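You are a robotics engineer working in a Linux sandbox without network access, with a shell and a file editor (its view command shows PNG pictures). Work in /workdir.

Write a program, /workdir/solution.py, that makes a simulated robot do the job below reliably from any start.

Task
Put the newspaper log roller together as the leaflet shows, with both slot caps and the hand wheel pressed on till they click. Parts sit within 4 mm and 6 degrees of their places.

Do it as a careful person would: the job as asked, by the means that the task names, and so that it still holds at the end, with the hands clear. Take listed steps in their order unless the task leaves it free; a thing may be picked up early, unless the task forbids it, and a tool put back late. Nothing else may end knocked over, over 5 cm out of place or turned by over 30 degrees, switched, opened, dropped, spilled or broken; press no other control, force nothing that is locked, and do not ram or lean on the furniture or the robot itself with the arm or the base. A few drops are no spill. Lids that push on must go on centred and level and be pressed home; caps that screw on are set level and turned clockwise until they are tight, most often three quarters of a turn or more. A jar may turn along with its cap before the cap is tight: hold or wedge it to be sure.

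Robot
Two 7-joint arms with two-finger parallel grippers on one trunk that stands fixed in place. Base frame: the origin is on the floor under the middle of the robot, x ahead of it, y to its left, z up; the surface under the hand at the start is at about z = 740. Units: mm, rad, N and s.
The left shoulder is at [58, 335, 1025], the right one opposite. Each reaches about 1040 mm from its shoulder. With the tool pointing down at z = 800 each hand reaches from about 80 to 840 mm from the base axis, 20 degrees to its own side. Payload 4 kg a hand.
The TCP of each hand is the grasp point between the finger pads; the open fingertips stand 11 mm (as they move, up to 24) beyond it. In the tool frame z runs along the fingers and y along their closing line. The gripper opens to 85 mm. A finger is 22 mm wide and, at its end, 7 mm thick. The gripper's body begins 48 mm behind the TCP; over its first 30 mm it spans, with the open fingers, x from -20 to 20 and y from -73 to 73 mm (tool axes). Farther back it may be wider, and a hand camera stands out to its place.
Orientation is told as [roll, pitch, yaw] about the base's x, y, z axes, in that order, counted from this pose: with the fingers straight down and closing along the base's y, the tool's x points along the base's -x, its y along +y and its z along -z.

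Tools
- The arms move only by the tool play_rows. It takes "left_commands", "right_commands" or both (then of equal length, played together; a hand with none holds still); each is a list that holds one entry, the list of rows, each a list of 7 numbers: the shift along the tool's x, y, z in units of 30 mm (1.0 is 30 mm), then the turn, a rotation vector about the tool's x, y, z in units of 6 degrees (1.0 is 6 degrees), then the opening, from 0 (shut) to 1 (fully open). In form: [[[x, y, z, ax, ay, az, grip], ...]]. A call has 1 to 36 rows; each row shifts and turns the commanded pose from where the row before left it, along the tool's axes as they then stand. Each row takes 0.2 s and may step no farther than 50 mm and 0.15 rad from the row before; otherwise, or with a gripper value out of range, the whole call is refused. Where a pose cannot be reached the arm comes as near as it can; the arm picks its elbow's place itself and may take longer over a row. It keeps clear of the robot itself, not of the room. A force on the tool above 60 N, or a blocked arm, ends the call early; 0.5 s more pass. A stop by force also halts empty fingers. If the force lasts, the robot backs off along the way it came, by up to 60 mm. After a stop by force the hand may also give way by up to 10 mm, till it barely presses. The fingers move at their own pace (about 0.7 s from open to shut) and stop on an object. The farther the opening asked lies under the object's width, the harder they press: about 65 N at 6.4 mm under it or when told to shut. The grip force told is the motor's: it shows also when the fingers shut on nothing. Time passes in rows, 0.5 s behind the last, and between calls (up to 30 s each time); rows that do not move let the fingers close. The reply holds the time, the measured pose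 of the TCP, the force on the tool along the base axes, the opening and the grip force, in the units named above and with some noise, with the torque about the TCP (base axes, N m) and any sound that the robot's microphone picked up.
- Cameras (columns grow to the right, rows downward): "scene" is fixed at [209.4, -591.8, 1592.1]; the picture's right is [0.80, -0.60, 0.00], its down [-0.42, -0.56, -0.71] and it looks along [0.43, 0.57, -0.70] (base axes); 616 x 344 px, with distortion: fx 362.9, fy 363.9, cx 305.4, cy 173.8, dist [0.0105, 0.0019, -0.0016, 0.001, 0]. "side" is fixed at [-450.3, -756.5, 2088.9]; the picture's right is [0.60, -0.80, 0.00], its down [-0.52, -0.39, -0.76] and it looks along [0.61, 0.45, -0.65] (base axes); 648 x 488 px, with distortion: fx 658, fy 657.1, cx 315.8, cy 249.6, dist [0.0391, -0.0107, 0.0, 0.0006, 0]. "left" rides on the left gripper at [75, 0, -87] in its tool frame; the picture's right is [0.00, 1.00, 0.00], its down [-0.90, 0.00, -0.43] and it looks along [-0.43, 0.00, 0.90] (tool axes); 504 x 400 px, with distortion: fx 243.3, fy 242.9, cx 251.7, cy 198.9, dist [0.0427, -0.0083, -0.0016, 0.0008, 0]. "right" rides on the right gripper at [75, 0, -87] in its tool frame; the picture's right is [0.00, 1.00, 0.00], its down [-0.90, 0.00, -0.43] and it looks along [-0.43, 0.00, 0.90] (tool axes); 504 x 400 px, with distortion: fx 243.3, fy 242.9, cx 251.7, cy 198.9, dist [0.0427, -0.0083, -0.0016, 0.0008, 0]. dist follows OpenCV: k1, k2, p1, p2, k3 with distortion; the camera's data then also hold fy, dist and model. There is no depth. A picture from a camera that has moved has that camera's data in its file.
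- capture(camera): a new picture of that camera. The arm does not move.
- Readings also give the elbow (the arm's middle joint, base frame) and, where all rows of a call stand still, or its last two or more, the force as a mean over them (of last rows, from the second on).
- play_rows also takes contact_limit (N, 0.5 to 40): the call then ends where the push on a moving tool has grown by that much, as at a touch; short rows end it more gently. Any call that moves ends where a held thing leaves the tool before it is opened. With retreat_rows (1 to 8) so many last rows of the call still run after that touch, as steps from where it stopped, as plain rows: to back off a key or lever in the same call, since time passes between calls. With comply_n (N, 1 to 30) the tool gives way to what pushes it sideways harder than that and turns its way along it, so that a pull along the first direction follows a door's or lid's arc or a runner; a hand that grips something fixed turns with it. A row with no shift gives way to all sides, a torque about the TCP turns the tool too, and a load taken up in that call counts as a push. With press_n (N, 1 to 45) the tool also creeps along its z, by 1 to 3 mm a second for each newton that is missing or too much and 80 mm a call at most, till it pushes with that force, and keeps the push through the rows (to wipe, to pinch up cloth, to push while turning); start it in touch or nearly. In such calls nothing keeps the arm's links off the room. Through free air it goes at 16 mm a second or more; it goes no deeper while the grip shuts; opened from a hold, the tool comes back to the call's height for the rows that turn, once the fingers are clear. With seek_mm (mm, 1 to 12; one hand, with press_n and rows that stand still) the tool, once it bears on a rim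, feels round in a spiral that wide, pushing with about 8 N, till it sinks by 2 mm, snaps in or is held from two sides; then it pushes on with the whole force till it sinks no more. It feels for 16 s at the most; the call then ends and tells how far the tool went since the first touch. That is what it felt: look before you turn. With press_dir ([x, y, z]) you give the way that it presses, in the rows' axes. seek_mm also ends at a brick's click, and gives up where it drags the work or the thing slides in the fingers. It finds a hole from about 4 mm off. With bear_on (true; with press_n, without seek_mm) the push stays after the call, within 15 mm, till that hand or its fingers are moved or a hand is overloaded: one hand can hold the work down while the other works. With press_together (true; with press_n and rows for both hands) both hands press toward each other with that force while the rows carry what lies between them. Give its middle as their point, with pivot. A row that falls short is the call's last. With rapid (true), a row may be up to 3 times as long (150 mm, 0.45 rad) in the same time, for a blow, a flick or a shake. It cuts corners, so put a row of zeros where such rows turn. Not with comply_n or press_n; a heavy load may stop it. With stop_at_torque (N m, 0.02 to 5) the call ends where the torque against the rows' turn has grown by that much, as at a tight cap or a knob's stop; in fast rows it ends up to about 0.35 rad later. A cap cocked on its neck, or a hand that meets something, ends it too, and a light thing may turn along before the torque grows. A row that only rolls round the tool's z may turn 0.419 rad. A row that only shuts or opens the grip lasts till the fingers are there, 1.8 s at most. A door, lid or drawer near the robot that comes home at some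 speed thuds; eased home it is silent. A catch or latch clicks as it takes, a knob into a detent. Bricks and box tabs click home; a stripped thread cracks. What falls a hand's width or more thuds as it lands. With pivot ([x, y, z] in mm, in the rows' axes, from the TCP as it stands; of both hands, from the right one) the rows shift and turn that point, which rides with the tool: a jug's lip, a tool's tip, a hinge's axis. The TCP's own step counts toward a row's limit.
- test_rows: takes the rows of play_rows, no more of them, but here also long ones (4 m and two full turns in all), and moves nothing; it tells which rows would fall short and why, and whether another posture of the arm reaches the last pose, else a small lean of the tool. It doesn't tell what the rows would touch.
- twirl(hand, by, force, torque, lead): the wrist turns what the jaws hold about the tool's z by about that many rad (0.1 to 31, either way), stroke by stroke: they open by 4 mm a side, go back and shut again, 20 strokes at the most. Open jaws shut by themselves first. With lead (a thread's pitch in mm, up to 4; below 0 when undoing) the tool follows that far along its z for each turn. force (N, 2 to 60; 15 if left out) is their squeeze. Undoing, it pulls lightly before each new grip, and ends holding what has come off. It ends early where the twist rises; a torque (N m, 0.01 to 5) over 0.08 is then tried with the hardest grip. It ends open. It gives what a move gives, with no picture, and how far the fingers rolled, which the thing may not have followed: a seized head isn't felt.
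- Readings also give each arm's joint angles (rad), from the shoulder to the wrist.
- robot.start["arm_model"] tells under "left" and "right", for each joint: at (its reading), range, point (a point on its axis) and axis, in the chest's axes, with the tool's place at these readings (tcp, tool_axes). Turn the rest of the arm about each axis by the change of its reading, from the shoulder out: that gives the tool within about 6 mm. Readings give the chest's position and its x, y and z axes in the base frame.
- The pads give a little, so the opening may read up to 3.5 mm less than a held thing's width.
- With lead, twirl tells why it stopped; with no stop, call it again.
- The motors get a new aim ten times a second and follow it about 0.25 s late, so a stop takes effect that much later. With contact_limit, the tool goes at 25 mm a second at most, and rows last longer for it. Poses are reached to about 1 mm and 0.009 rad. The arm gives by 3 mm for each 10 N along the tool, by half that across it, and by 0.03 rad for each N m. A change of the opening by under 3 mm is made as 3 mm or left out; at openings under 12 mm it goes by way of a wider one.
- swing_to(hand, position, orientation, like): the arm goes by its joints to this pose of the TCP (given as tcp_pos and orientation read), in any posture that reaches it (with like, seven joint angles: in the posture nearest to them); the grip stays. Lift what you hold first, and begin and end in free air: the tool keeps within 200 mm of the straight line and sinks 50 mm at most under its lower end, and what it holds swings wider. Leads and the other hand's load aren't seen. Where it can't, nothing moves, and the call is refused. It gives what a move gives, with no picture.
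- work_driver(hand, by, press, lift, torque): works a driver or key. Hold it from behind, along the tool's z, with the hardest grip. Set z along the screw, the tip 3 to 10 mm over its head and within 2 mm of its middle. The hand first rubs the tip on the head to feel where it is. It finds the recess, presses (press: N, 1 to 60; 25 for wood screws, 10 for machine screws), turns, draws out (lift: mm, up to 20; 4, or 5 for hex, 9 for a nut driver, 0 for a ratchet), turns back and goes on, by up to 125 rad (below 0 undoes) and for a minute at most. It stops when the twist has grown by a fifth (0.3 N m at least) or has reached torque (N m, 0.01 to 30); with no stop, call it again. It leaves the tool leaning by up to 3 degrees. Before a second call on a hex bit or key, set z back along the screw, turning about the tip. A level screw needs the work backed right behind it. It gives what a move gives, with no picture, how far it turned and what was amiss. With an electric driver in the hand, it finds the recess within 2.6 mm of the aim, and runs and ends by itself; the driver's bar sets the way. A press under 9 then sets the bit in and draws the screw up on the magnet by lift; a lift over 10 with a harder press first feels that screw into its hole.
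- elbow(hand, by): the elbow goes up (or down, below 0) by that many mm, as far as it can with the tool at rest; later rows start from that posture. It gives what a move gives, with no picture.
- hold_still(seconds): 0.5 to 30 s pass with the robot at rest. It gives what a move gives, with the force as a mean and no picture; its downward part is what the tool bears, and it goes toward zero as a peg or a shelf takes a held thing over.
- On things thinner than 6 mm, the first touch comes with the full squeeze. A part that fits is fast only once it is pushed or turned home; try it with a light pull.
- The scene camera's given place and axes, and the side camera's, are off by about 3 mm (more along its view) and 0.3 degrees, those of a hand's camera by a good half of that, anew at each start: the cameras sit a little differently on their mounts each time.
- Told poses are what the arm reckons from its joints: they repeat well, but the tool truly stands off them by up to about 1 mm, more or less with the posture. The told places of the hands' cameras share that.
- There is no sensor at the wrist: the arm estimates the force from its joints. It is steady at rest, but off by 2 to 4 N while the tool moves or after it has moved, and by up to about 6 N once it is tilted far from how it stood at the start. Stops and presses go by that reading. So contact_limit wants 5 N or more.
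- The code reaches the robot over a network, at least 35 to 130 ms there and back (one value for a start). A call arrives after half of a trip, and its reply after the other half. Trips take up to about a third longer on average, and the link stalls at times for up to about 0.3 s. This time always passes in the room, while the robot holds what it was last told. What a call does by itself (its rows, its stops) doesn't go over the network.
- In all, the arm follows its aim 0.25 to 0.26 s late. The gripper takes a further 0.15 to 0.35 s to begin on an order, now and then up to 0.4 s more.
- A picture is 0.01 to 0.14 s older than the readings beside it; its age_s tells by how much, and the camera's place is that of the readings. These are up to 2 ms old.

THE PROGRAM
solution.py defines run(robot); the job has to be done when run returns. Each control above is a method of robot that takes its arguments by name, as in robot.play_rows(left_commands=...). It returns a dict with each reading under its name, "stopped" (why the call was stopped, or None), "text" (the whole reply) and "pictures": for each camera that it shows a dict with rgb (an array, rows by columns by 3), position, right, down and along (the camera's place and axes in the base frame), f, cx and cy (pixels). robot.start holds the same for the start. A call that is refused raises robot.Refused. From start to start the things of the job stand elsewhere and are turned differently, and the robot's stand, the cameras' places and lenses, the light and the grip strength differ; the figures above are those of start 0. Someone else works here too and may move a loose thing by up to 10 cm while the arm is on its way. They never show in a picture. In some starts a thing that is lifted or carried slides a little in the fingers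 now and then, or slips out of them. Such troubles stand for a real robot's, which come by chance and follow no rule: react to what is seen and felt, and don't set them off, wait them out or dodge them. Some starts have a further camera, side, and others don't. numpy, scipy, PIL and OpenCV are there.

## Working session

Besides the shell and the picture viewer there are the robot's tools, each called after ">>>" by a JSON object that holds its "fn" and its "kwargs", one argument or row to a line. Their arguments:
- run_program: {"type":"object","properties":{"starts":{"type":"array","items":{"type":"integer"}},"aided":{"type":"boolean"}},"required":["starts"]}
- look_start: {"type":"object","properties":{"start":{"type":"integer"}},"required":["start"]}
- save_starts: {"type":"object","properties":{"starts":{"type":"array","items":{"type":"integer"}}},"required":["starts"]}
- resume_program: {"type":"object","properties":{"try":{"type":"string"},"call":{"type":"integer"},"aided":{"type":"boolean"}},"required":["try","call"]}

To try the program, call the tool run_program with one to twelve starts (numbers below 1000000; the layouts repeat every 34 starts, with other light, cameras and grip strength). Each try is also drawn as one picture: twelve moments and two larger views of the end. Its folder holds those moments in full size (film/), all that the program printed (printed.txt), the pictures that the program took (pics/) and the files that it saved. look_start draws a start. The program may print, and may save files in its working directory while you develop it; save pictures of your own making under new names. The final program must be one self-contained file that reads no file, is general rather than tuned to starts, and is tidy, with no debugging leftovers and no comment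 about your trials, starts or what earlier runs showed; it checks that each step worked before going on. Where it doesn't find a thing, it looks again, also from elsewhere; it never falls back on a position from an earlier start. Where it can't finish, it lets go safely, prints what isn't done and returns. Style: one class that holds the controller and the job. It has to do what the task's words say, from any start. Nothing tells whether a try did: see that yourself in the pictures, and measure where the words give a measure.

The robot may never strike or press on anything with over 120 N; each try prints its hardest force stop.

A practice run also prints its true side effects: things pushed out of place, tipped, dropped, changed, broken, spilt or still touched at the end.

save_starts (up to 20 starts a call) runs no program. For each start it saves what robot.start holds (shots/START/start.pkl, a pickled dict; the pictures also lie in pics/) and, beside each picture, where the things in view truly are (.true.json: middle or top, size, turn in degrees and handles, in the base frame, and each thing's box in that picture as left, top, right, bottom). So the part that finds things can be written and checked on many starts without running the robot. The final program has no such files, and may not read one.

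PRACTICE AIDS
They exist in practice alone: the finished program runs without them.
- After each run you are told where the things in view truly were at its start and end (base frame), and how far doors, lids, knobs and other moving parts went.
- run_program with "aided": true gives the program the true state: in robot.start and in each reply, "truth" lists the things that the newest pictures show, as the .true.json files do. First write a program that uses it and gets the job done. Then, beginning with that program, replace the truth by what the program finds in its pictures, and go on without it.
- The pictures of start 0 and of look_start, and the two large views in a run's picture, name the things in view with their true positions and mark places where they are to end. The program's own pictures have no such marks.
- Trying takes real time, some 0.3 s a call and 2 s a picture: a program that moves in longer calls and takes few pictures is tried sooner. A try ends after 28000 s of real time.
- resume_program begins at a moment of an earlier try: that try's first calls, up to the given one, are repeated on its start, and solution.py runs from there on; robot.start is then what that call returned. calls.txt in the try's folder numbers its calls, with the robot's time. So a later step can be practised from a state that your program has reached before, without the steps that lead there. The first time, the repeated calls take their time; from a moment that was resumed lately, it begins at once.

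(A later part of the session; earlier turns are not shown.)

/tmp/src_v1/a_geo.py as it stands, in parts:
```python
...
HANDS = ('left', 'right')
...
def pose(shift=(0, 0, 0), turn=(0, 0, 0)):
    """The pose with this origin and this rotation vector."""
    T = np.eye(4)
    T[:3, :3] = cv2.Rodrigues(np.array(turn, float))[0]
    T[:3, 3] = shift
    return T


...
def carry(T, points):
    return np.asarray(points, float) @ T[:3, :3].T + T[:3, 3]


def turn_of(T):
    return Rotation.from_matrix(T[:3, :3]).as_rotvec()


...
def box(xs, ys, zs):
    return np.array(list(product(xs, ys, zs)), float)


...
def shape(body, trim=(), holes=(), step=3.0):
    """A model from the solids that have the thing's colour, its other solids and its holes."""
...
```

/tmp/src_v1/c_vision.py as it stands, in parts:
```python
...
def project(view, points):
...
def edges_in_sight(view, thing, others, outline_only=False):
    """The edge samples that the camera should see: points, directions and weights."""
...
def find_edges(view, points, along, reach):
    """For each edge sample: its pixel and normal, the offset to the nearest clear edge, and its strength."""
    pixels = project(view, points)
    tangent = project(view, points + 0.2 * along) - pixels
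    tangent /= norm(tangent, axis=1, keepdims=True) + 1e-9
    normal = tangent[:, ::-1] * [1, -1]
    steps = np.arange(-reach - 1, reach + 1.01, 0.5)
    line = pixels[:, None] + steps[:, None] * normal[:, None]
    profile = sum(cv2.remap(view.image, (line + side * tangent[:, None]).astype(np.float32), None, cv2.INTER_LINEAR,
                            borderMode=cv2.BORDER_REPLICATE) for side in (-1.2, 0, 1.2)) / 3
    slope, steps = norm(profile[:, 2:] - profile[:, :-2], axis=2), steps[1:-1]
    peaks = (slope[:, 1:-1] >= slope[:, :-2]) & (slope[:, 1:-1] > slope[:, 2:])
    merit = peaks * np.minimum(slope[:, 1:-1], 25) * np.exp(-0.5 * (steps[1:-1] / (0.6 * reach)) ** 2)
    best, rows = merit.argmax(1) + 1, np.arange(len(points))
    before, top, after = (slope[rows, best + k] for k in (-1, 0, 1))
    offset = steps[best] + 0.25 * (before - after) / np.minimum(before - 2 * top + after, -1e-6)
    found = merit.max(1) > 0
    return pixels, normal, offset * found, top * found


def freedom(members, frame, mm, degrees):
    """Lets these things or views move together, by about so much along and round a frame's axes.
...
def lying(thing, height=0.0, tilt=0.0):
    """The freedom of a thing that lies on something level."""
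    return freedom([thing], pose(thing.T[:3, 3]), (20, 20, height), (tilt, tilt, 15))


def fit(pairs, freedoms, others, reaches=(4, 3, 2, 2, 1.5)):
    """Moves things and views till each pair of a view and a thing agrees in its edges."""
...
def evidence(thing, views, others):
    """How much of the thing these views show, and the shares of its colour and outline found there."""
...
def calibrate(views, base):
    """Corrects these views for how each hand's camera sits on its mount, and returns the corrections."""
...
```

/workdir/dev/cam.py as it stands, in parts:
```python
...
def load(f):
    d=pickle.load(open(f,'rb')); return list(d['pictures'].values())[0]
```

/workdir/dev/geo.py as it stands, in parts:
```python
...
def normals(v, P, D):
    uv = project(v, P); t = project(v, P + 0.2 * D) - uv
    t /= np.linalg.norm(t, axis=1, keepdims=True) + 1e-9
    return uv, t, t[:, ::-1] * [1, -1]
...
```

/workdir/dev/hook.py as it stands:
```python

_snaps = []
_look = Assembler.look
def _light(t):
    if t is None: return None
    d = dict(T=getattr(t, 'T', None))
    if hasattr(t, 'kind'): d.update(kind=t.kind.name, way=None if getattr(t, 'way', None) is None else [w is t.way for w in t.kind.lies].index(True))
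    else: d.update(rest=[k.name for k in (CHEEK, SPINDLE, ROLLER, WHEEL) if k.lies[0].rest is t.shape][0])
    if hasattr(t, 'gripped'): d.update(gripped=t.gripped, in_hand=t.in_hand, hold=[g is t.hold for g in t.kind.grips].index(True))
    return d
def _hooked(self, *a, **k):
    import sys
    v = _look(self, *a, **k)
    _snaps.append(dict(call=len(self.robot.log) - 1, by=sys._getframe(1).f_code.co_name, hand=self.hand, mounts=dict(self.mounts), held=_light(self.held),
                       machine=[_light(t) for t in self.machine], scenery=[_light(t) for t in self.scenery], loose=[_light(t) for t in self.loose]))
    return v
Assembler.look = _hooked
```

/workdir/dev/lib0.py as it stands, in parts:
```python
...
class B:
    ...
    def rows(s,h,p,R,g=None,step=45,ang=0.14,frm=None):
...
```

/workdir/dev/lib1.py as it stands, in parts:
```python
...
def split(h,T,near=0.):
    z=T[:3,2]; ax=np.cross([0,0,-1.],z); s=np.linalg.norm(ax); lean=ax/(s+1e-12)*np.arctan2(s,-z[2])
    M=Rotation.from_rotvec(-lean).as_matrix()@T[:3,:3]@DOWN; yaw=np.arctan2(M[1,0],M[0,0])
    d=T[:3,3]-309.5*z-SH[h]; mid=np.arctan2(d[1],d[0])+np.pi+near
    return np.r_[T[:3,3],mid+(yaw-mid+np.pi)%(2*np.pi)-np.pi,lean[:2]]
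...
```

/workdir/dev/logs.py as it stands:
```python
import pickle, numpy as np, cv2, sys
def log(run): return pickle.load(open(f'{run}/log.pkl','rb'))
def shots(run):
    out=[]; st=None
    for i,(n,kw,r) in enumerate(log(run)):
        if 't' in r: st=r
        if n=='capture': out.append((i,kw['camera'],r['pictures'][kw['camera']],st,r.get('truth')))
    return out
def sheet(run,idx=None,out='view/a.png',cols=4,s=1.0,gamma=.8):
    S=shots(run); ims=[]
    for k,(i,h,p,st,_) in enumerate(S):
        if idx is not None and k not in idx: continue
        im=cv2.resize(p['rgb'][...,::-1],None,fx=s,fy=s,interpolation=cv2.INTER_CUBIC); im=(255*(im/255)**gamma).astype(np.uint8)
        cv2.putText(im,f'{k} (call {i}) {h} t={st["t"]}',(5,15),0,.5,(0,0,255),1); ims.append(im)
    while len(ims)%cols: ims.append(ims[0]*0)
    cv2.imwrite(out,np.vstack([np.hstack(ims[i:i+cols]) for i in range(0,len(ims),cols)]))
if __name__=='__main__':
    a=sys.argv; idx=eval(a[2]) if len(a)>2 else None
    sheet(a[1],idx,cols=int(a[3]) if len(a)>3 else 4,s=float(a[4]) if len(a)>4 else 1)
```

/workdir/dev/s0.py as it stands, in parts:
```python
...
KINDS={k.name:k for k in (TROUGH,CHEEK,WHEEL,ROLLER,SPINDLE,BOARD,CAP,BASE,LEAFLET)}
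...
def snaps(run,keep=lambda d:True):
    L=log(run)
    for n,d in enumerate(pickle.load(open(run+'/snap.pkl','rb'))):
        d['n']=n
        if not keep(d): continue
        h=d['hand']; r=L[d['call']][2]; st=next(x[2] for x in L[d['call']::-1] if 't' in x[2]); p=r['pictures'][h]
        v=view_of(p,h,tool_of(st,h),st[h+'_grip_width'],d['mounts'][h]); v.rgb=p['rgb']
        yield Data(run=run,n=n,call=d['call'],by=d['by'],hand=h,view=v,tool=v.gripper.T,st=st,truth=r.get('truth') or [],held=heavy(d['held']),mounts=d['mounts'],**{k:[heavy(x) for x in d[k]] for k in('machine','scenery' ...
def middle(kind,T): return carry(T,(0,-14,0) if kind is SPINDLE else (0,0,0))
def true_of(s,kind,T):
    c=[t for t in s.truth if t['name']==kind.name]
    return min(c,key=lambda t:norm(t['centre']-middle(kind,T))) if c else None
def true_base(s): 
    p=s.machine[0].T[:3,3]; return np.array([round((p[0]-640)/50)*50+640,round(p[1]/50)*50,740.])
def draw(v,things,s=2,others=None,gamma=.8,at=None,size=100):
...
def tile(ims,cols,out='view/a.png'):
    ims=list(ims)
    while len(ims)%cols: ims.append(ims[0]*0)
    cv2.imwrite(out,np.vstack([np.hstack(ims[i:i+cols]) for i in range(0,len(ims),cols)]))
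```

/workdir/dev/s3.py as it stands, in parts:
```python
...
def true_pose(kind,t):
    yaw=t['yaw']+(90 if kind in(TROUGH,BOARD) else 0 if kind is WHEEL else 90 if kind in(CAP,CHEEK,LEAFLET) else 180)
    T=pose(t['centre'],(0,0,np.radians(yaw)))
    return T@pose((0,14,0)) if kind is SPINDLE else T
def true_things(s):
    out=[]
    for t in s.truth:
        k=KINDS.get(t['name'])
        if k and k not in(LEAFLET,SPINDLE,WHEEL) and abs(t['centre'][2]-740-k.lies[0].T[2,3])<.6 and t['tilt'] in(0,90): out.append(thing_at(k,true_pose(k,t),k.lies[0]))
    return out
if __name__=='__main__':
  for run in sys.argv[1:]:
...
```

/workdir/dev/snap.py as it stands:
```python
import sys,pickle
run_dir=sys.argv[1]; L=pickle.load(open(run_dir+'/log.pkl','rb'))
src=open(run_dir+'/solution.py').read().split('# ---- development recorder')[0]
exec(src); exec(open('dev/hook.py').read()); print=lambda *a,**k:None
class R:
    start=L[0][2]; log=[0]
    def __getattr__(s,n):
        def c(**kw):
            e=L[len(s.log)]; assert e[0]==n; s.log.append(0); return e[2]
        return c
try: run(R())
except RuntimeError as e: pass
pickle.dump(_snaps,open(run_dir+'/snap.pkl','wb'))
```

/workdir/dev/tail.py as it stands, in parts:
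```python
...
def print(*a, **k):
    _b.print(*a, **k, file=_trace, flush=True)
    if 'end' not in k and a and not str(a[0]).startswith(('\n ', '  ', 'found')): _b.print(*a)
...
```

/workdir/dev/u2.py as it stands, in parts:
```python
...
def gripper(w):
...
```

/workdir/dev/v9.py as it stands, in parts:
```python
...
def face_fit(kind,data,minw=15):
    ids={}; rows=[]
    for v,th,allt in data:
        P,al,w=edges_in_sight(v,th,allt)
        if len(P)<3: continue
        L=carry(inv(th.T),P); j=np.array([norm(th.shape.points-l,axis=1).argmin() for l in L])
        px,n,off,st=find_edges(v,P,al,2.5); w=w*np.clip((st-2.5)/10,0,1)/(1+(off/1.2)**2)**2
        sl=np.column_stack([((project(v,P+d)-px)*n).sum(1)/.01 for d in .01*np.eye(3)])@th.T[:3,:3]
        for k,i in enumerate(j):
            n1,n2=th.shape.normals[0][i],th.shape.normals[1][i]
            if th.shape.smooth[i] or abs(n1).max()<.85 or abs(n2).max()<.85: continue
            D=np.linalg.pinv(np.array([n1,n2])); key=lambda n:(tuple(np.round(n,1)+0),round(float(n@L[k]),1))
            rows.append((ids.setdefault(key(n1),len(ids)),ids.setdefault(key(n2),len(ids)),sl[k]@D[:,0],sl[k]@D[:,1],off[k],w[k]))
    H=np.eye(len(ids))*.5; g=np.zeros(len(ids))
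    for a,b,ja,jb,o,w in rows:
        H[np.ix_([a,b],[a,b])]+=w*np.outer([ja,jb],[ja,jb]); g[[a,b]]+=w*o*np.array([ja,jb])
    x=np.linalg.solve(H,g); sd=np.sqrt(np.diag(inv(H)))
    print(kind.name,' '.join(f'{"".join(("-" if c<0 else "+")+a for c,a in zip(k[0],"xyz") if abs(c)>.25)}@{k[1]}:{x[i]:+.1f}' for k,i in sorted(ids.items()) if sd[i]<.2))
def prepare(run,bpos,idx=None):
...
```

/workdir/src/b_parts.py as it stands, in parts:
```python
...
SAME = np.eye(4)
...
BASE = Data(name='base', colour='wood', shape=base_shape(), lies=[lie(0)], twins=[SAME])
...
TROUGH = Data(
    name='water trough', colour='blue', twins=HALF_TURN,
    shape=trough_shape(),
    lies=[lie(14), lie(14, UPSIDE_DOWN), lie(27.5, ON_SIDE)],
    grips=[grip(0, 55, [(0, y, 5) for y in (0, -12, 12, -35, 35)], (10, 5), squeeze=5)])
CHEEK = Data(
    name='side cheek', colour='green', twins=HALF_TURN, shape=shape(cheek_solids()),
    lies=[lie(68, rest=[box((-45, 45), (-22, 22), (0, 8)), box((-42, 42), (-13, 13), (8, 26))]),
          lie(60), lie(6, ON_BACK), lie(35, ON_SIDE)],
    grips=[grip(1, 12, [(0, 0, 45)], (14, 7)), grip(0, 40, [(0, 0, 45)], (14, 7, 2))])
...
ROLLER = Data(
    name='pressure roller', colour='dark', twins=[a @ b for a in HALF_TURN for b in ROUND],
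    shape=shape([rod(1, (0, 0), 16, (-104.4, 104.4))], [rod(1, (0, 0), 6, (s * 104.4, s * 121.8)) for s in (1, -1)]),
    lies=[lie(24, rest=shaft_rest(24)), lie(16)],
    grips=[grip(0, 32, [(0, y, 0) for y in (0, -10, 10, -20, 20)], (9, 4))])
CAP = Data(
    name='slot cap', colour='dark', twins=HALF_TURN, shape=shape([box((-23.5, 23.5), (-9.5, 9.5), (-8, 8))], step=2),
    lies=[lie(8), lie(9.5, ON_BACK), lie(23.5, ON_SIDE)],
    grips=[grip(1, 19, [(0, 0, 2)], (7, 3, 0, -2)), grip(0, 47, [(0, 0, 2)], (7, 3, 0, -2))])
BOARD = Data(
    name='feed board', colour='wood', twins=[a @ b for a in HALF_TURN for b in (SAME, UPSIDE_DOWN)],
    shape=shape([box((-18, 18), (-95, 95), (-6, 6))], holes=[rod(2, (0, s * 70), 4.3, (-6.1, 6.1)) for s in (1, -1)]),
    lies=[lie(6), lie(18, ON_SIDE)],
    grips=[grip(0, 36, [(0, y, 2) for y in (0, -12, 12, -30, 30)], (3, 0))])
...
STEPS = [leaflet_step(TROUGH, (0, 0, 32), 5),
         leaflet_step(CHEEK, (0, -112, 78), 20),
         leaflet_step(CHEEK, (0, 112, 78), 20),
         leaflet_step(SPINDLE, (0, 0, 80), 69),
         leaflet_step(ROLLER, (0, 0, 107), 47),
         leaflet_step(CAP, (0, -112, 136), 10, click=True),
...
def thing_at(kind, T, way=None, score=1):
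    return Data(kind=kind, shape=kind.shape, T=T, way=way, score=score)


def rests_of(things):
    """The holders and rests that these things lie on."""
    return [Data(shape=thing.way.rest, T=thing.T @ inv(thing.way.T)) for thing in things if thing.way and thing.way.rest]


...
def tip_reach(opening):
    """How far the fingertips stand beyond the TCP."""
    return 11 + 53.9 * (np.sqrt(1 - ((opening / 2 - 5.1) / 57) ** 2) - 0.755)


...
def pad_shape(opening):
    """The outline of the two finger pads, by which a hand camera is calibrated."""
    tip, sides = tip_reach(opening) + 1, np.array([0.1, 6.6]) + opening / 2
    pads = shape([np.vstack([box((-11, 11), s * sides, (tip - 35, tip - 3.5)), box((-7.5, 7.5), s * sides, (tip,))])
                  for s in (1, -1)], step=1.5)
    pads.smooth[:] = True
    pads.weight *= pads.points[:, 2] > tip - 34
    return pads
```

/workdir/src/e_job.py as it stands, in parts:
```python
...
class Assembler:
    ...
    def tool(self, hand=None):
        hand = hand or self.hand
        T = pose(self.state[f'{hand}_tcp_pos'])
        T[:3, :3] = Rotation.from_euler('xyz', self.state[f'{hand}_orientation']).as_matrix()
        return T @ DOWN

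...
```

```bash
cd /workdir && cat > dev/s6.py <<'EOF'
# face offsets of base, pads and parts, with mounts and views fitted to the true poses
from s3 import *
def placed_things(s):
    out=[]
    for t in s.truth:
        k=KINDS.get(t['name'])
        if k in(TROUGH,CHEEK,CAP,BOARD,ROLLER) and t['tilt'] in(0,90) and norm(t['centre']-s.tool[:3,3])>(0 if s.held is None else 70) and t['centre'][2]-740-k.lies[0].T[2,3]>5 and s.held is None: out.append(thing_at(k,true_pose(k,t)))
    return out
def face_rows(v,th,allt):
    P,al,w=edges_in_sight(v,th,allt); rows=[]
    if len(P)<3: return rows
    L=carry(inv(th.T),P); j=norm(th.shape.points[None]-L[:,None],axis=2).argmin(1)
    px,n,off,st=find_edges(v,P,al,3); w=w*np.clip((st-2.5)/10,0,1)/(1+(off/1.5)**2)**2
    sl=np.column_stack([((project(v,P+d)-px)*n).sum(1)/.01 for d in .01*np.eye(3)])@th.T[:3,:3]
    for k,i in enumerate(j):
        n1,n2=th.shape.normals[0][i],th.shape.normals[1][i]
        if (th.shape.smooth[i] and hasattr(th,'kind')) or abs(n1).max()<.85 or abs(n2).max()<.85: continue
        D=np.linalg.pinv(np.array([n1,n2])); key=lambda n:(tuple(np.round(n,1)+0),round(float(n@L[k]),1) if hasattr(th,'kind') else int(np.sign(n@L[k])))
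        rows.append((key(n1),key(n2),sl[k]@D[:,0],sl[k]@D[:,1],off[k],w[k]))
    return rows
def solve(name,rows):
    ids={}; rows=[(ids.setdefault(a,len(ids)),ids.setdefault(b,len(ids)),*r) for a,b,*r in rows]
    H=np.eye(len(ids))*.5; g=np.zeros(len(ids))
    for a,b,ja,jb,o,w in rows:
        H[np.ix_([a,b],[a,b])]+=w*np.outer([ja,jb],[ja,jb]); g[[a,b]]+=w*o*np.array([ja,jb])
    x=np.linalg.solve(H,g); sd=np.sqrt(np.diag(inv(H)))
    print(name,' '.join(f'{"".join(("-" if c<0 else "+")+a for c,a in zip(k[0],"xyz") if abs(c)>.25)}@{k[1]}:{x[i]:+.1f}' for k,i in sorted(ids.items()) if sd[i]<.12))
def truth_calibrated(run):
    S=list(snaps(run)); M=S[-1].mounts; B=thing_at(BASE,pose(true_base(S[-1]))); parts={}
    for s in S[:10]: s.view.T=s.view.T@M[s.hand]
    S=[s for s in S if s.held is None]; pairs=[]
    for s in S:
        s.tt=[parts.setdefault(tuple(t.T[:3,3]),t) for t in true_things(s)]; s.pl=placed_things(s)
        pairs+=[(s.view,t) for t in s.tt]; s.all=s.tt+s.pl+[B]+rests_of(s.tt)
    fr=[freedom([s.view for s in S if s.hand==h],None,(2,2,4),.3) for h in HANDS]+[freedom([p],p.T,(.3,.3,0),(0,0,.3)) for p in parts.values()]+[freedom([s.view],None,.4,.03) for s in S]
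    fit(pairs,fr,[B],(8,6,4,3,2,2))
    return S,B
if __name__=='__main__':
  import collections; R=collections.defaultdict(list)
  for run in sys.argv[1:]:
    S,B=truth_calibrated(run)
    for s in S:
        for t in s.tt+s.pl+[B]: R[t.kind.name,'far' if norm(t.T[:3,3]-s.view.T[:3,3])>270 else 'near']+=face_rows(s.view,t,s.all)
        if s.view.opening>80: R['pads',85]+=face_rows(Data(**{**vars(s.view),'gripper':None}),Data(shape=pad_shape(s.view.opening),T=s.tool),[])
  for k in sorted(R,key=str):
    if R[k]: solve(k,R[k])
EOF
OMP_NUM_THREADS=1 python3 dev/s6.py runs/017_start{0,1} > /tmp/a & OMP_NUM_THREADS=1 python3 dev/s6.py runs/017_start{2,4,5}; wait; echo; cat /tmp/a
```

```text
('base', 'far') -x@-35.5:-0.3 -x@-29.0:-0.0 -x@32.0:-0.4 -x@39.3:-0.2 -x@85.0:-0.3 -y@-118.5:+0.0 -y@-101.7:+0.1 -y@-92.0:+0.2 -y@95.0:+0.3 -y@105.5:+0.2 -y@122.3:+0.0 -y@150.0:-0.1 -z@0.0:-0.5 +z@18.0:-0.2 +z@19.0:+0.1 +z@23.0:+0.1 +z@38.0:-0.1 +y@-118.5:+0.2 +y@-101.7:+0.0 +y@-92.0:+0.1 +y@95.0:+0.2 +y@105.5:-0.2 +y@122.3:+0.0 +y@150.0:-0.3 +x@-35.5:-0.1 +x@-29.0:-0.2 +x@32.0:-0.1 +x@39.3:+0.1 +x@70.0:-0.0
('base', 'near') -x@85.0:-0.7 -y@-118.5:-0.1 -y@-101.7:+0.1 -y@122.3:-0.1 -y@150.0:-0.3 +z@18.0:+0.0 +z@38.0:+0.0 +y@-101.7:+0.0 +y@150.0:-0.1 +x@32.0:-0.4 +x@39.3:+0.4 +x@70.0:+0.1
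('feed board', 'far') -x@18.0:-0.1 -y@95.0:-0.1 -z@6.0:-0.0 +z@6.0:-0.0 +y@95.0:+0.0 +x@18.0:-0.1
('feed board', 'near') -x@18.0:-0.0 -y@95.0:-0.1 -z@6.0:+0.0 +z@6.0:-0.0 +y@95.0:+0.0 +x@18.0:-0.1
('pads', 85) 
('pressure roller', 'far') 
('pressure roller', 'near') -y@104.4:+0.0
('side cheek', 'far') -x@-6.3:-0.2 -x@19.7:-0.1 -x@35.0:-0.2 -x+z@29.1:-0.2 -y@6.0:+0.0 +z@60.0:+0.0 +y@6.0:-0.2 +x+z@29.1:+0.4 +x@-6.3:+0.1 +x@19.7:+0.5 +x@35.0:+0.3
('side cheek', 'near') -x@-6.3:-0.1 -x@19.7:+0.0 -x@35.0:-0.1 -x+z@18.4:+0.2 -x+z@29.1:-0.1 -y@6.0:+0.0 +z@60.0:+0.1 +y@6.0:-0.1 +x+z@18.4:+0.1 +x+z@29.1:+0.4 +x@-6.3:+0.0 +x@19.7:+0.2 +x@35.0:+0.3
('slot cap', 'far') -x@23.5:-0.4 -y@9.5:-0.3 -z@8.0:+0.0 +z@8.0:-0.6 +y@9.5:-0.3 +x@23.5:-0.5
('slot cap', 'near') -x@23.5:-0.2 -y@9.5:-0.1 -z@8.0:+0.1 +z@8.0:-0.0 +y@9.5:-0.2 +x@23.5:-0.2
('water trough', 'far') -x@25.0:-0.2 -x@26.8:+0.0 -y@88.0:+0.2 -y@89.8:-0.1 +z@14.0:-0.4 +z@14.1:+0.0 +y@88.0:+0.2 +y@89.8:-0.0 +x@25.0:+0.1 +x@26.8:-0.1
('water trough', 'near') -x@25.0:-0.2 -x@26.8:+0.1 -y@88.0:-0.2 -y@89.8:+0.0 +z@14.0:-0.1 +z@14.1:+0.6 +y@88.0:-0.3 +y@89.8:+0.2 +x@25.0:-0.2 +x@26.8:+0.1

('base', 'far') -x@-29.0:+0.1 -x@32.0:-0.3 -x@39.3:-0.1 -x@85.0:-0.2 -y@-118.5:+0.3 -y@-101.7:+0.3 -y@105.5:+0.3 -y@122.3:+0.2 -y@150.0:-0.0 -z@0.0:-0.6 +z@18.0:-0.0 +z@19.0:+0.3 +z@23.0:+0.3 +z@38.0:-0.0 +y@-118.5:+0.1 +y@-101.7:-0.1 +y@95.0:+0.2 +y@105.5:-0.1 +y@122.3:-0.0 +y@150.0:-0.3 +x@-29.0:-0.3 +x@32.0:-0.2 +x@39.3:+0.0 +x@70.0:-0.1
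('base', 'near') -x@32.0:-0.6 -x@39.3:-0.3 -x@85.0:-0.2 -y@-101.7:+0.2 -y@150.0:-0.3 -z@0.0:+0.6 +z@18.0:-0.3 +z@38.0:-0.1 +y@-101.7:-0.4 +y@150.0:-0.4 +x@70.0:-0.0
('feed board', 'far') -x@18.0:-0.1 -y@95.0:-0.1 -z@6.0:-0.2 +z@6.0:-0.2 +y@95.0:+0.2 +x@18.0:-0.1
('feed board', 'near') -x@18.0:-0.1 -y@95.0:+0.1 +z@6.0:-0.1 +y@95.0:+0.0 +x@18.0:-0.0
('pads', 85) 
('pressure roller', 'far') 
('pressure roller', 'near') -y@104.4:+0.0
('side cheek', 'far') -x@-6.3:-0.2 -x@19.7:-0.1 -x@35.0:-0.2 -x+z@29.1:+0.0 -y@6.0:-0.0 +y@6.0:-0.1 +x+z@29.1:+0.5 +x@-6.3:+0.1 +x@19.7:+0.4 +x@35.0:+0.2
('side cheek', 'near') -x@-6.3:-0.3 -x@19.7:-0.0 -x@35.0:-0.2 -x+z@18.4:+0.3 -x+z@29.1:+0.0 -y@6.0:+0.0 +z@60.0:+0.3 +y@6.0:-0.1 +x+z@18.4:+0.2 +x+z@29.1:+0.4 +x@-6.3:-0.0 +x@19.7:+0.2 +x@35.0:+0.2
('slot cap', 'far') -x@23.5:-0.2 -y@9.5:-0.4 -z@8.0:-0.3 +z@8.0:-0.2 +y@9.5:-0.3 +x@23.5:-0.4
('slot cap', 'near') -x@23.5:-0.2 -y@9.5:-0.1 -z@8.0:+0.1 +z@8.0:+0.1 +y@9.5:-0.2 +x@23.5:-0.1
('water trough', 'far') -x@25.0:-0.1 -x@26.8:-0.1 -y@88.0:-0.1 -y@89.8:+0.3 +z@14.0:-0.7 +z@14.1:+0.2 +y@88.0:-0.0 +y@89.8:+0.1 +x@25.0:+0.2 +x@26.8:-0.0
('water trough', 'near') -x@25.0:-0.3 -x@26.8:+0.2 -y@88.0:-0.1 -y@89.8:+0.2 +x@25.0:-0.1 +x@26.8:+0.4
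```

```bash
cd /workdir && cat > dev/s7.py <<'EOF'
from s6 import *
import collections; R=collections.defaultdict(list); ims=[]
for run in sys.argv[1:]:
    S,B=truth_calibrated(run)
    for s in S:
        v=s.view
        for t in s.tt+[B]:
            P,al,w=edges_in_sight(v,t,s.all,True)
            if len(P)<3: continue
            px,n,off,st=find_edges(v,P,al,2.5); g=v.image.mean(2); I=[cv2.remap(g,(px+n*(off[:,None]+d))[:,None].astype(np.float32),None,1)[:,0] for d in(-2,2)]
            ok=(st>8)&(abs(off)<1.5); R[t.kind.name]+=list(np.c_[np.log((I[1]+1)/(I[0]+1)),off,norm(P-v.T[:3,3],axis=1)/243][ok])
    for h in HANDS:
        vs=[Data(**{**vars(s.view),'gripper':None}) for s in S if s.hand==h and s.view.opening>80]; tools=[s.tool for s in S if s.hand==h and s.view.opening>80]
        pads=[Data(shape=pad_shape(v.opening),T=T) for v,T in zip(vs,tools)]
        ims.append(draw(vs[1],[pads[1]],3,others=[],gamma=.5)[600:1050,200:1300])
        mv=fit(list(zip(vs,pads)),[freedom(pads,None,3,0)],[],(4,3,2,2,1.5)); print(run,h,'pads',mv[0,:3])
for k,r in R.items():
    r=np.array(r); a=np.linalg.lstsq(np.c_[r[:,0],np.sign(r[:,0])*r[:,2]**-1],r[:,1],rcond=None)[0]; print(k,len(r),'px per log contrast, mm',a,'single',(r[:,0]@r[:,1]/(r[:,0]@r[:,0])).round(2),'mean |c|',abs(r[:,0]).mean().round(2))
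tile(ims[:4],2,f'view/{"ab"[len(sys.argv)%2]}.png')
EOF
OMP_NUM_THREADS=1 python3 dev/s7.py runs/017_start{0,1} > /tmp/a & OMP_NUM_THREADS=1 python3 dev/s7.py runs/017_start{2,4,5}; wait; echo; cat /tmp/a
```

```text
runs/017_start2 left pads [-0.49  0.19 -1.16]
runs/017_start2 right pads [ 0.01  0.29 -0.5 ]
runs/017_start4 left pads [ 0.26  0.38 -1.78]
runs/017_start4 right pads [ 0.29  0.5  -1.16]
runs/017_start5 left pads [ 0.16  0.07 -0.88]
runs/017_start5 right pads [ 0.42 -0.31 -1.64]
water trough 5515 px per log contrast, mm [-0.29  0.1 ] single -0.19 mean |c| 0.6
pressure roller 4202 px per log contrast, mm [-0.22  0.08] single -0.13 mean |c| 0.79
slot cap 5701 px per log contrast, mm [-0.39 -0.13] single -0.51 mean |c| 0.86
base 27228 px per log contrast, mm [ 0.16 -0.08] single 0.06 mean |c| 0.37
side cheek 4404 px per log contrast, mm [-0.27  0.13] single -0.1 mean |c| 0.66
feed board 5711 px per log contrast, mm [-0.21  0.14] single -0.08 mean |c| 0.38

runs/017_start0 left pads [ 0.31  0.41 -1.33]
runs/017_start0 right pads [ 0.34  0.02 -1.72]
runs/017_start1 left pads [-0.17  0.16 -1.31]
runs/017_start1 right pads [-0.21  0.37 -0.83]
pressure roller 2656 px per log contrast, mm [-0.22  0.09] single -0.13 mean |c| 0.82
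slot cap 4125 px per log contrast, mm [-0.38 -0.08] single -0.44 mean |c| 0.91
base 18908 px per log contrast, mm [0.01 0.02] single 0.03 mean |c| 0.36
side cheek 2512 px per log contrast, mm [-0.33  0.16] single -0.1 mean |c| 0.66
water trough 3610 px per log contrast, mm [-0.2   0.06] single -0.13 mean |c| 0.69
feed board 3932 px per log contrast, mm [-0.28  0.12] single -0.16 mean |c| 0.38
```

View /workdir/view/b.png

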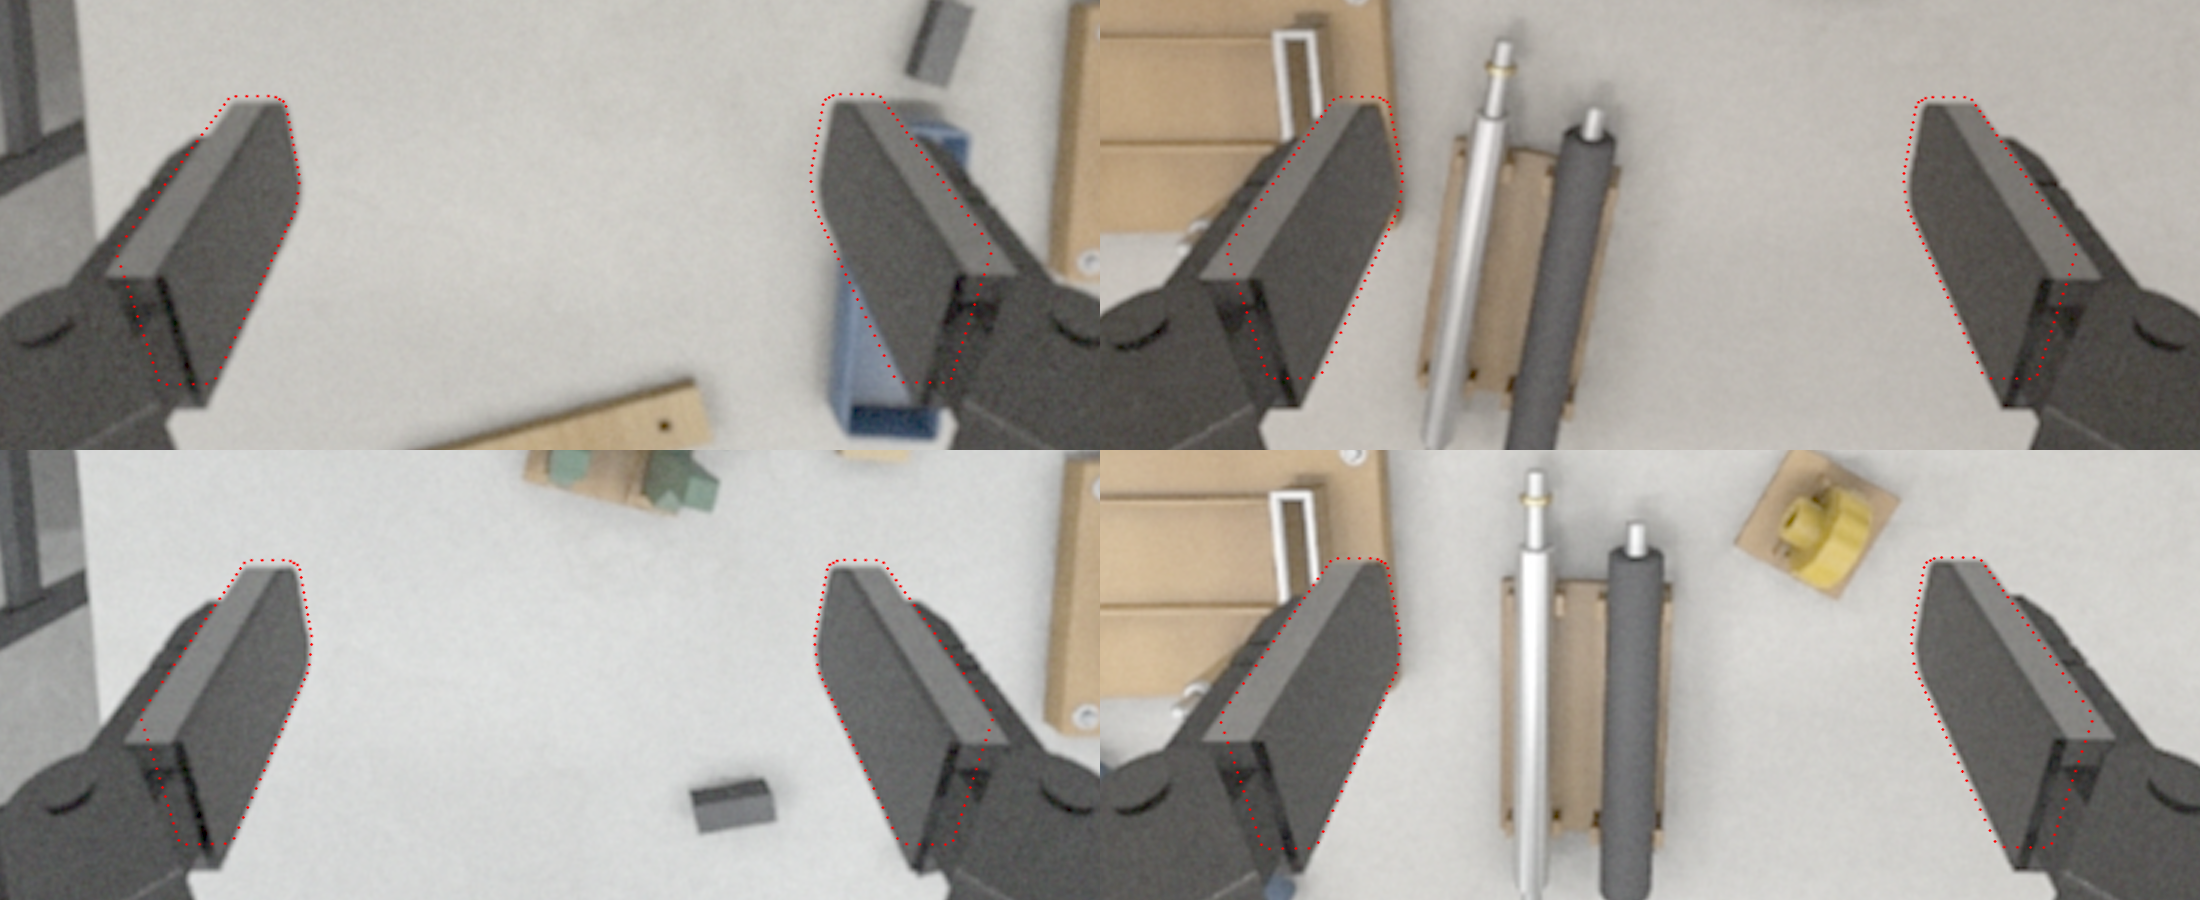

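```bash
cd /workdir && python3 - <<'EOF'
p='src/c_vision.py'; s=open(p).read()
s=s.replace("""    offset = steps[best] + 0.25 * (before - after) / np.minimum(before - 2 * top + after, -1e-6)
""","""    offset = steps[best] + 0.25 * (before - after) / np.minimum(before - 2 * top + after, -1e-6)
    # Blur shifts an edge toward its darker side.
    ends = [profile[rows, np.clip(best + 1 + k, 0, len(steps) + 1)].mean(1) + 1 for k in (-4, 4)]
    offset += 0.3 * np.log(ends[1] / ends[0])
""")
open(p,'w').write(s)
p='src/b_parts.py'; s=open(p).read()
s=s.replace("tip, sides = tip_reach(opening) + 1, np.array([0.1, 6.6]) + opening / 2","tip, sides = tip_reach(opening), np.array([0.1, 7.2]) + opening / 2")
s=s.replace("box((-11, 11), s * sides, (tip - 35, tip - 3.5))","box((-11, 11), s * sides, (tip - 37.5, tip - 3.5))").replace("pads.points[:, 2] > tip - 34","pads.points[:, 2] > tip - 36")
s=s.replace("box((-23.5, 23.5), (-9.5, 9.5), (-8, 8))","box((-23.4, 23.4), (-9.4, 9.4), (-8, 8))")
open(p,'w').write(s)
EOF
cat > dev/s8.py <<'EOF'
# calibration from the survey against truth
from s3 import *
for run in sys.argv[1:]:
    S=list(snaps(run,lambda d:d['n']<10 or d['n']==12)); vs=[s.view for s in S[:10]]; tb=true_base(S[-1]); base=thing_at(BASE,S[-1].machine[0].T,BASE.lies[0]); base.T=base.T
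    fit([(v,base) for v in vs],[lying(base)],[],(6,4,3,2,1.5)); M=calibrate(vs,base); B=thing_at(BASE,pose(tb)); out=''; parts={}
    for h in HANDS:
        own=[s for s in S[:10] if s.hand==h]; pairs=[(s.view,parts.setdefault(tuple(t.T[:3,3]),t)) for s in own for t in true_things(s)]+[(s.view,B) for s in own]
        v=[s.view for s in own]
        mv=fit(pairs,[freedom(v,None,(2,2,4),.3)]+[freedom([x],None,.3,.03) for x in v],[B],(6,4,3,2,2)); R=inv(v[0].gripper.T)@v[0].T
        out+=f'  {h[0]} left over {R[:3,:3]@mv[0,:3]} {np.degrees(mv[0,3:])}'
    print(run[-7:],'base err',base.T[:3,3]-tb,np.degrees(turn_of(base.T)[2]).round(2),out)
EOF
export OMP_NUM_THREADS=1; python3 dev/s8.py runs/017_start{0,1,2,3,4,5} & python3 dev/s7.py runs/017_start{2,4,5}; wait
```

```text
_start0 base err [2.08 0.59 0.  ] 0.02   l left over [-0.7   0.05 -0.15] [-0.17  0.01  0.05]  r left over [0.38 0.28 0.95] [-0.35  0.05 -0.04]
_start1 base err [ 0.85 -0.32  0.  ] -0.0   l left over [-0.72 -0.01  0.44] [-0.03 -0.02 -0.  ]  r left over [-0.69  0.53  0.88] [ 0.03 -0.15 -0.03]
_start2 base err [ 0.5  -0.32 -0.  ] -0.13   l left over [-1.02  0.03 -0.17] [-0.05  0.02 -0.14]  r left over [-0.87 -0.25  0.2 ] [ 0.11 -0.03 -0.12]
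_start3 base err [ 0.35  1.22 -0.  ] 0.02   l left over [-0.26 -0.15  0.37] [0.   0.17 0.02]  r left over [0.29 2.17 1.31] [-0.18 -0.18 -0.08]
_start4 base err [ 1.36 -0.04  0.  ] 0.03   l left over [-1.21  0.81 -0.16] [ 0.02 -0.06 -0.  ]  r left over [-1.3   0.06  0.74] [-0.1  -0.07  0.03]
_start5 base err [ 0.16 -0.47  0.  ] -0.04   l left over [-0.82  0.02  0.1 ] [ 0.05 -0.03 -0.07]  r left over [ 0.19 -0.09  0.39] [-0.03 -0.04 -0.13]
runs/017_start2 left pads [-0.32 -0.04 -0.27]
runs/017_start2 right pads [-0.63  0.31  0.96]
runs/017_start4 left pads [-0.29  0.35 -0.01]
runs/017_start4 right pads [-0.34  0.44  0.82]
runs/017_start5 left pads [-0.36  0.22  0.52]
runs/017_start5 right pads [-0.15 -0.21 -0.18]
water trough 5536 px per log contrast, mm [-0.06  0.06] single 0.01 mean |c| 0.58
pressure roller 4212 px per log contrast, mm [0.04 0.01] single 0.05 mean |c| 0.78
slot cap 5764 px per log contrast, mm [-0.06 -0.11] single -0.16 mean |c| 0.84
base 26902 px per log contrast, mm [ 0.43 -0.12] single 0.26 mean |c| 0.36
side cheek 4333 px per log contrast, mm [0.03 0.08] single 0.14 mean |c| 0.64
feed board 5690 px per log contrast, mm [0.04 0.14] single 0.17 mean |c| 0.37
```

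```bash
cd /workdir && export OMP_NUM_THREADS=1; (python3 dev/snap.py runs/012_start30 2>&1 | tail -1) & (python3 dev/snap.py runs/013_start30 2>&1 | tail -1); wait
cat >> dev/s0.py <<'EOF'
def recalibrated(run,keep):
    """snapshots with the present calibration code applied"""
    S=list(snaps(run,lambda d:d['n']<10 or keep(d))); vs=[s.view for s in S[:10]]; old=S[-1].machine[0].T; base=thing_at(BASE,old,BASE.lies[0])
    fit([(v,base) for v in vs],[lying(base)],[],(6,4,3,2,1.5)); M=calibrate(vs,base)
    for s in S[10:]:
        s.view.T=s.view.T@inv(s.mounts[s.hand])@M[s.hand]; s.mounts=M
        for t,st in zip(s.machine,[Data(T=SAME)]+STEPS): t.T=base.T@st.T
    return S[10:]
EOF
cat > dev/s2.py <<'EOF'
# in-hand estimate relative to the machine, against truth
from s0 import *
import collections
def simple(s,mm,deg,reaches=(6,4,3,2,1.5),z=0):
    part=thing_at(s.held.kind,s.tool@pose((0,0,z))@s.held.gripped)
    fit([(s.view,part)],[freedom([part],s.tool,mm,deg)],s.scenery+s.loose,reaches); return part
def multi(s,sz,pen,zs=(0,3,6,9,12)):
    o=[simple(s,(2,.3,sz),(.3,.3,.3),z=z) for z in zs]
    return max(zip(zs,o),key=lambda a:evidence(a[1],[s.view],s.scenery+s.loose).score-pen*(a[0]>0))[1]
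def drift(s,part,mm=(1.5,1.5,.5),reaches=(8,6,4,3,2,1.5)):
    m=[Data(**vars(t)) for t in s.machine]
    fit([(s.view,t) for t in m],[freedom(m,m[0].T,mm,(.05,.05,.3))],m+[part]+s.scenery+s.loose,reaches); return m[0].T
METHODS=dict(xonly=lambda s:simple(s,(2,.3,.01),(.01,.01,.01)),
  xz=lambda s:simple(s,(2,.3,3),(.3,.3,.3)), multi=lambda s:multi(s,.7,.03))
if __name__=='__main__':
  E=collections.defaultdict(list)
  for run in sys.argv[2:]:
    for s in recalibrated(run,lambda d:d['by']=='measure_load'):
        k=s.held.kind; t=true_of(s,k,s.tool@s.held.gripped); B=None
        if t is None or s.st[s.hand+'_grip_force']<8: continue
        for name,m in METHODS.items():
            p=m(s); B=drift(s,p) if B is None else B
            e=middle(k,p.T)-t['centre']; d=B[:3,3]-true_base(s); R=s.tool[:3,:3]
            E[k.name,name].append(np.r_[e,e-d,evidence(p,[s.view],s.scenery+s.loose).score*10,int(run.split('start')[1]),s.n])
  pickle.dump(dict(E),open(sys.argv[1],'wb'))
EOF
cat > dev/s2b.py <<'EOF'
import pickle,numpy as np,sys
np.set_printoptions(suppress=True,precision=1,linewidth=200)
A,B=(pickle.load(open(f,'rb')) for f in('/tmp/e1','/tmp/e2'))
for key in A:
    v=np.array(A[key]+B.get(key,[])); w=np.abs(v[:,3:6]).max(1).argmax()
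    print(f'{key[0][-7:]:8s}{key[1]:6s}',len(v),'abs',v[:,:3].mean(0),'sd',v[:,:3].std(0),' rel',v[:,3:6].mean(0),'sd',v[:,3:6].std(0),'ev',v[:,6].mean().round(1),v[:,6].min().round(1),'worst',v[w,3:6],v[w,7:])
EOF
python3 dev/s2.py /tmp/e1 runs/017_start{0,1,2} runs/012_start30 & python3 dev/s2.py /tmp/e2 runs/017_start{4,5} runs/013_start30; wait; python3 dev/s2b.py
```

```text
Traceback (most recent call last):
  File "/workdir/dev/s2.py", line 19, in <module>
    k=s.held.kind; t=true_of(s,k,s.tool@s.held.gripped); B=None
                                        ^^^^^^^^^^^^^^
AttributeError: 'types.SimpleNamespace' object has no attribute 'gripped'
Traceback (most recent call last):
  File "/workdir/dev/s2b.py", line 3, in <module>
    A,B=(pickle.load(open(f,'rb')) for f in('/tmp/e1','/tmp/e2'))
    ^^^
  File "/workdir/dev/s2b.py", line 3, in <genexpr>
    A,B=(pickle.load(open(f,'rb')) for f in('/tmp/e1','/tmp/e2'))
                     ~~~~^^^^^^^^
FileNotFoundError: [Errno 2] No such file or directory: '/tmp/e1'
```

```bash
cd /workdir && export OMP_NUM_THREADS=1; python3 dev/s2.py /tmp/e1 runs/017_start{0,1,2}; python3 dev/s2b.py
```

```text
 trough xonly  22 abs [-0.  -0.8  0.5] sd [0.6 1.6 0.8]  rel [-0.5 -0.9  0.9] sd [0.4 1.1 1. ] ev 6.8 5.4 worst [-0.8 -1.4  4. ] [ 4. 13.]
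 trough xz     22 abs [ 0.  -0.8  1. ] sd [0.6 1.7 1.2]  rel [-0.4 -0.9  1.5] sd [0.4 1.2 1.3] ev 7.6 5.7 worst [-1.1 -1.1  5.3] [ 4. 13.]
 trough multi  22 abs [ 0.1 -0.8  0.4] sd [0.6 1.7 0.9]  rel [-0.4 -1.   0.9] sd [0.3 1.2 0.9] ev 7.7 5.7 worst [-0.8 -2.9  1.4] [ 2. 13.]
e cheek xonly  32 abs [ 0.5 -0.1 -0. ] sd [0.6 0.5 0.6]  rel [-0.1 -0.3  0.2] sd [0.6 0.4 0.7] ev 7.5 6.0 worst [ 0.2 -0.8  1.5] [ 2. 30.]
e cheek xz     32 abs [ 0.9 -0.1  1. ] sd [0.6 0.5 0.8]  rel [ 0.3 -0.3  1.2] sd [0.7 0.4 0.7] ev 7.9 6.7 worst [ 0.9 -0.   2.4] [ 1. 22.]
e cheek multi  32 abs [ 0.6 -0.1  0. ] sd [0.6 0.5 1.3]  rel [-0.  -0.3  0.2] sd [0.6 0.4 1.4] ev 7.7 6.6 worst [-0.2 -0.9 -6.4] [ 1. 21.]
spindle xonly  23 abs [ 0.2 -1.   0.8] sd [0.8 0.9 0.5]  rel [-0.3 -0.6  0.6] sd [0.6 0.7 0.8] ev 7.6 3.3 worst [-1.3 -0.7  2.4] [ 4. 36.]
spindle xz     23 abs [ 0.2 -0.9  1.9] sd [0.8 1.  2.2]  rel [-0.2 -0.5  1.6] sd [0.6 0.7 2.2] ev 8.0 5.9 worst [-1.3  0.6  6.5] [ 4. 36.]
spindle multi  23 abs [ 0.2 -1.1 -0.9] sd [0.8 0.8 2.8]  rel [-0.2 -0.7 -1.2] sd [0.5 0.6 2.6] ev 8.2 6.2 worst [-0.7 -0.1 -7.3] [ 4. 37.]
 roller xonly  17 abs [-0.   1.4  0.4] sd [0.3 1.9 0.4]  rel [-0.1  0.3  0.2] sd [0.4 1.9 0.4] ev 7.4 5.9 worst [-0.   4.7  0.2] [ 1. 45.]
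 roller xz     17 abs [0.1 1.  1.4] sd [0.4 1.6 0.6]  rel [-0.  -0.1  1.2] sd [0.3 1.6 0.4] ev 7.5 6.2 worst [0.1 3.8 1.1] [ 1. 45.]
 roller multi  17 abs [0.1 1.3 0.9] sd [0.4 1.8 0.6]  rel [0.  0.2 0.7] sd [0.4 1.8 0.4] ev 7.5 6.0 worst [0.1 4.4 0.7] [ 1. 45.]
lot cap xonly  35 abs [ 0.7 -0.2  0.6] sd [0.8 0.5 1.3]  rel [-0.1 -0.4  0.7] sd [0.8 0.5 1.5] ev 7.9 4.4 worst [ 1.3 -0.8  4.1] [ 4. 77.]
lot cap xz     35 abs [ 0.2 -0.2 -0.3] sd [0.6 0.5 0.9]  rel [-0.5 -0.3 -0.3] sd [0.5 0.5 1. ] ev 8.4 5.1 worst [-0.9 -0.7  3.3] [ 4. 78.]
lot cap multi  35 abs [ 0.2 -0.2 -0.7] sd [0.7 0.5 1. ]  rel [-0.5 -0.3 -0.6] sd [0.7 0.5 0.9] ev 8.6 7.0 worst [-1.2 -1.1 -2.3] [30. 56.]
d board xonly  14 abs [ 0.4 -0.1  0.3] sd [0.7 1.5 0.5]  rel [-0.2  0.1  0.5] sd [0.4 1.7 0.7] ev 8.7 6.7 worst [-0.4  3.9  2.5] [ 2. 68.]
d board xz     14 abs [ 0.4 -0.   0.1] sd [0.8 1.4 0.5]  rel [-0.2  0.2  0.3] sd [0.4 1.7 0.4] ev 8.8 6.8 worst [-0.5  4.   0.9] [ 2. 68.]
d board multi  14 abs [ 0.4 -0.2  0. ] sd [0.7 1.3 0.5]  rel [-0.2  0.   0.2] sd [0.4 1.4 0.5] ev 8.8 6.8 worst [-0.5  4.   1.3] [ 2. 68.]
d wheel xonly  17 abs [-0.1  0.5  0.7] sd [0.3 0.8 0.6]  rel [-0.6  0.3  0.6] sd [0.8 0.4 0.9] ev 6.9 0.0 worst [-0.4  1.2  2.4] [ 1. 75.]
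d wheel xz     17 abs [-0.1  0.5  0.8] sd [0.3 0.7 0.5]  rel [-0.6  0.3  0.6] sd [0.8 0.4 0.6] ev 7.1 0.0 worst [-2.2  0.2  0.5] [ 0. 89.]
d wheel multi  17 abs [-0.1  0.5  0.7] sd [0.3 0.8 0.5]  rel [-0.6  0.3  0.6] sd [0.8 0.4 0.7] ev 7.0 0.0 worst [-2.2  0.1  0.5] [ 0. 89.]
```

```bash
cd /workdir && export OMP_NUM_THREADS=1; cat > dev/s9.py <<'EOF'
from s3 import *
ims=[]
for s in snaps('runs/017_start2',lambda d:d['n'] in(65,66)):
    p=min(s.loose,key=lambda p:norm(p.T[:3,3]-s.tool[:3,3])); print(s.by,p.kind.name,p.T[:3,3],true_of(s,p.kind,p.T)['centre'])
    ims.append(draw(s.view,[p],1)); im=s.view.colours['wood'].astype(np.uint8)*255; ims.append(np.dstack([im]*3))
for s in snaps('runs/017_start3',lambda d:d['by']=='pick' or d['n'] in (15,18)):
    p=[p for p in s.loose if p.kind is TROUGH]
    if p and len(ims)<8: ims.append(draw(s.view,p,1))
tile(ims,4)
EOF
python3 dev/s9.py; head -5 runs/017_start3/printed.txt | cut -c1-200
```

```text
pick feed board [389.96 271.19 746.  ] [386.0, 271.0, 746.0]
pick feed board [387.22 274.63 746.  ] [386.0, 271.0, 746.0]
found [('rough', [443.0, 240.0, 754.0], 0, 0.89), ('cheek', [720.0, 363.0, 808.0], 0, 0.8), ('cheek', [700.0, 315.0, 808.0], 0, 0.87), ('wheel', [563.0, -330.0, 772.0], 0, 0.81), ('oller', [638.0, -23

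 39 water trough right 0.2 55 81 [ 0. -1. 15.] [ 0.    0.1  -0.99]
   seen 0.54 [0.6 0. ]
the water trough is no longer where it was 84.7 None None
```

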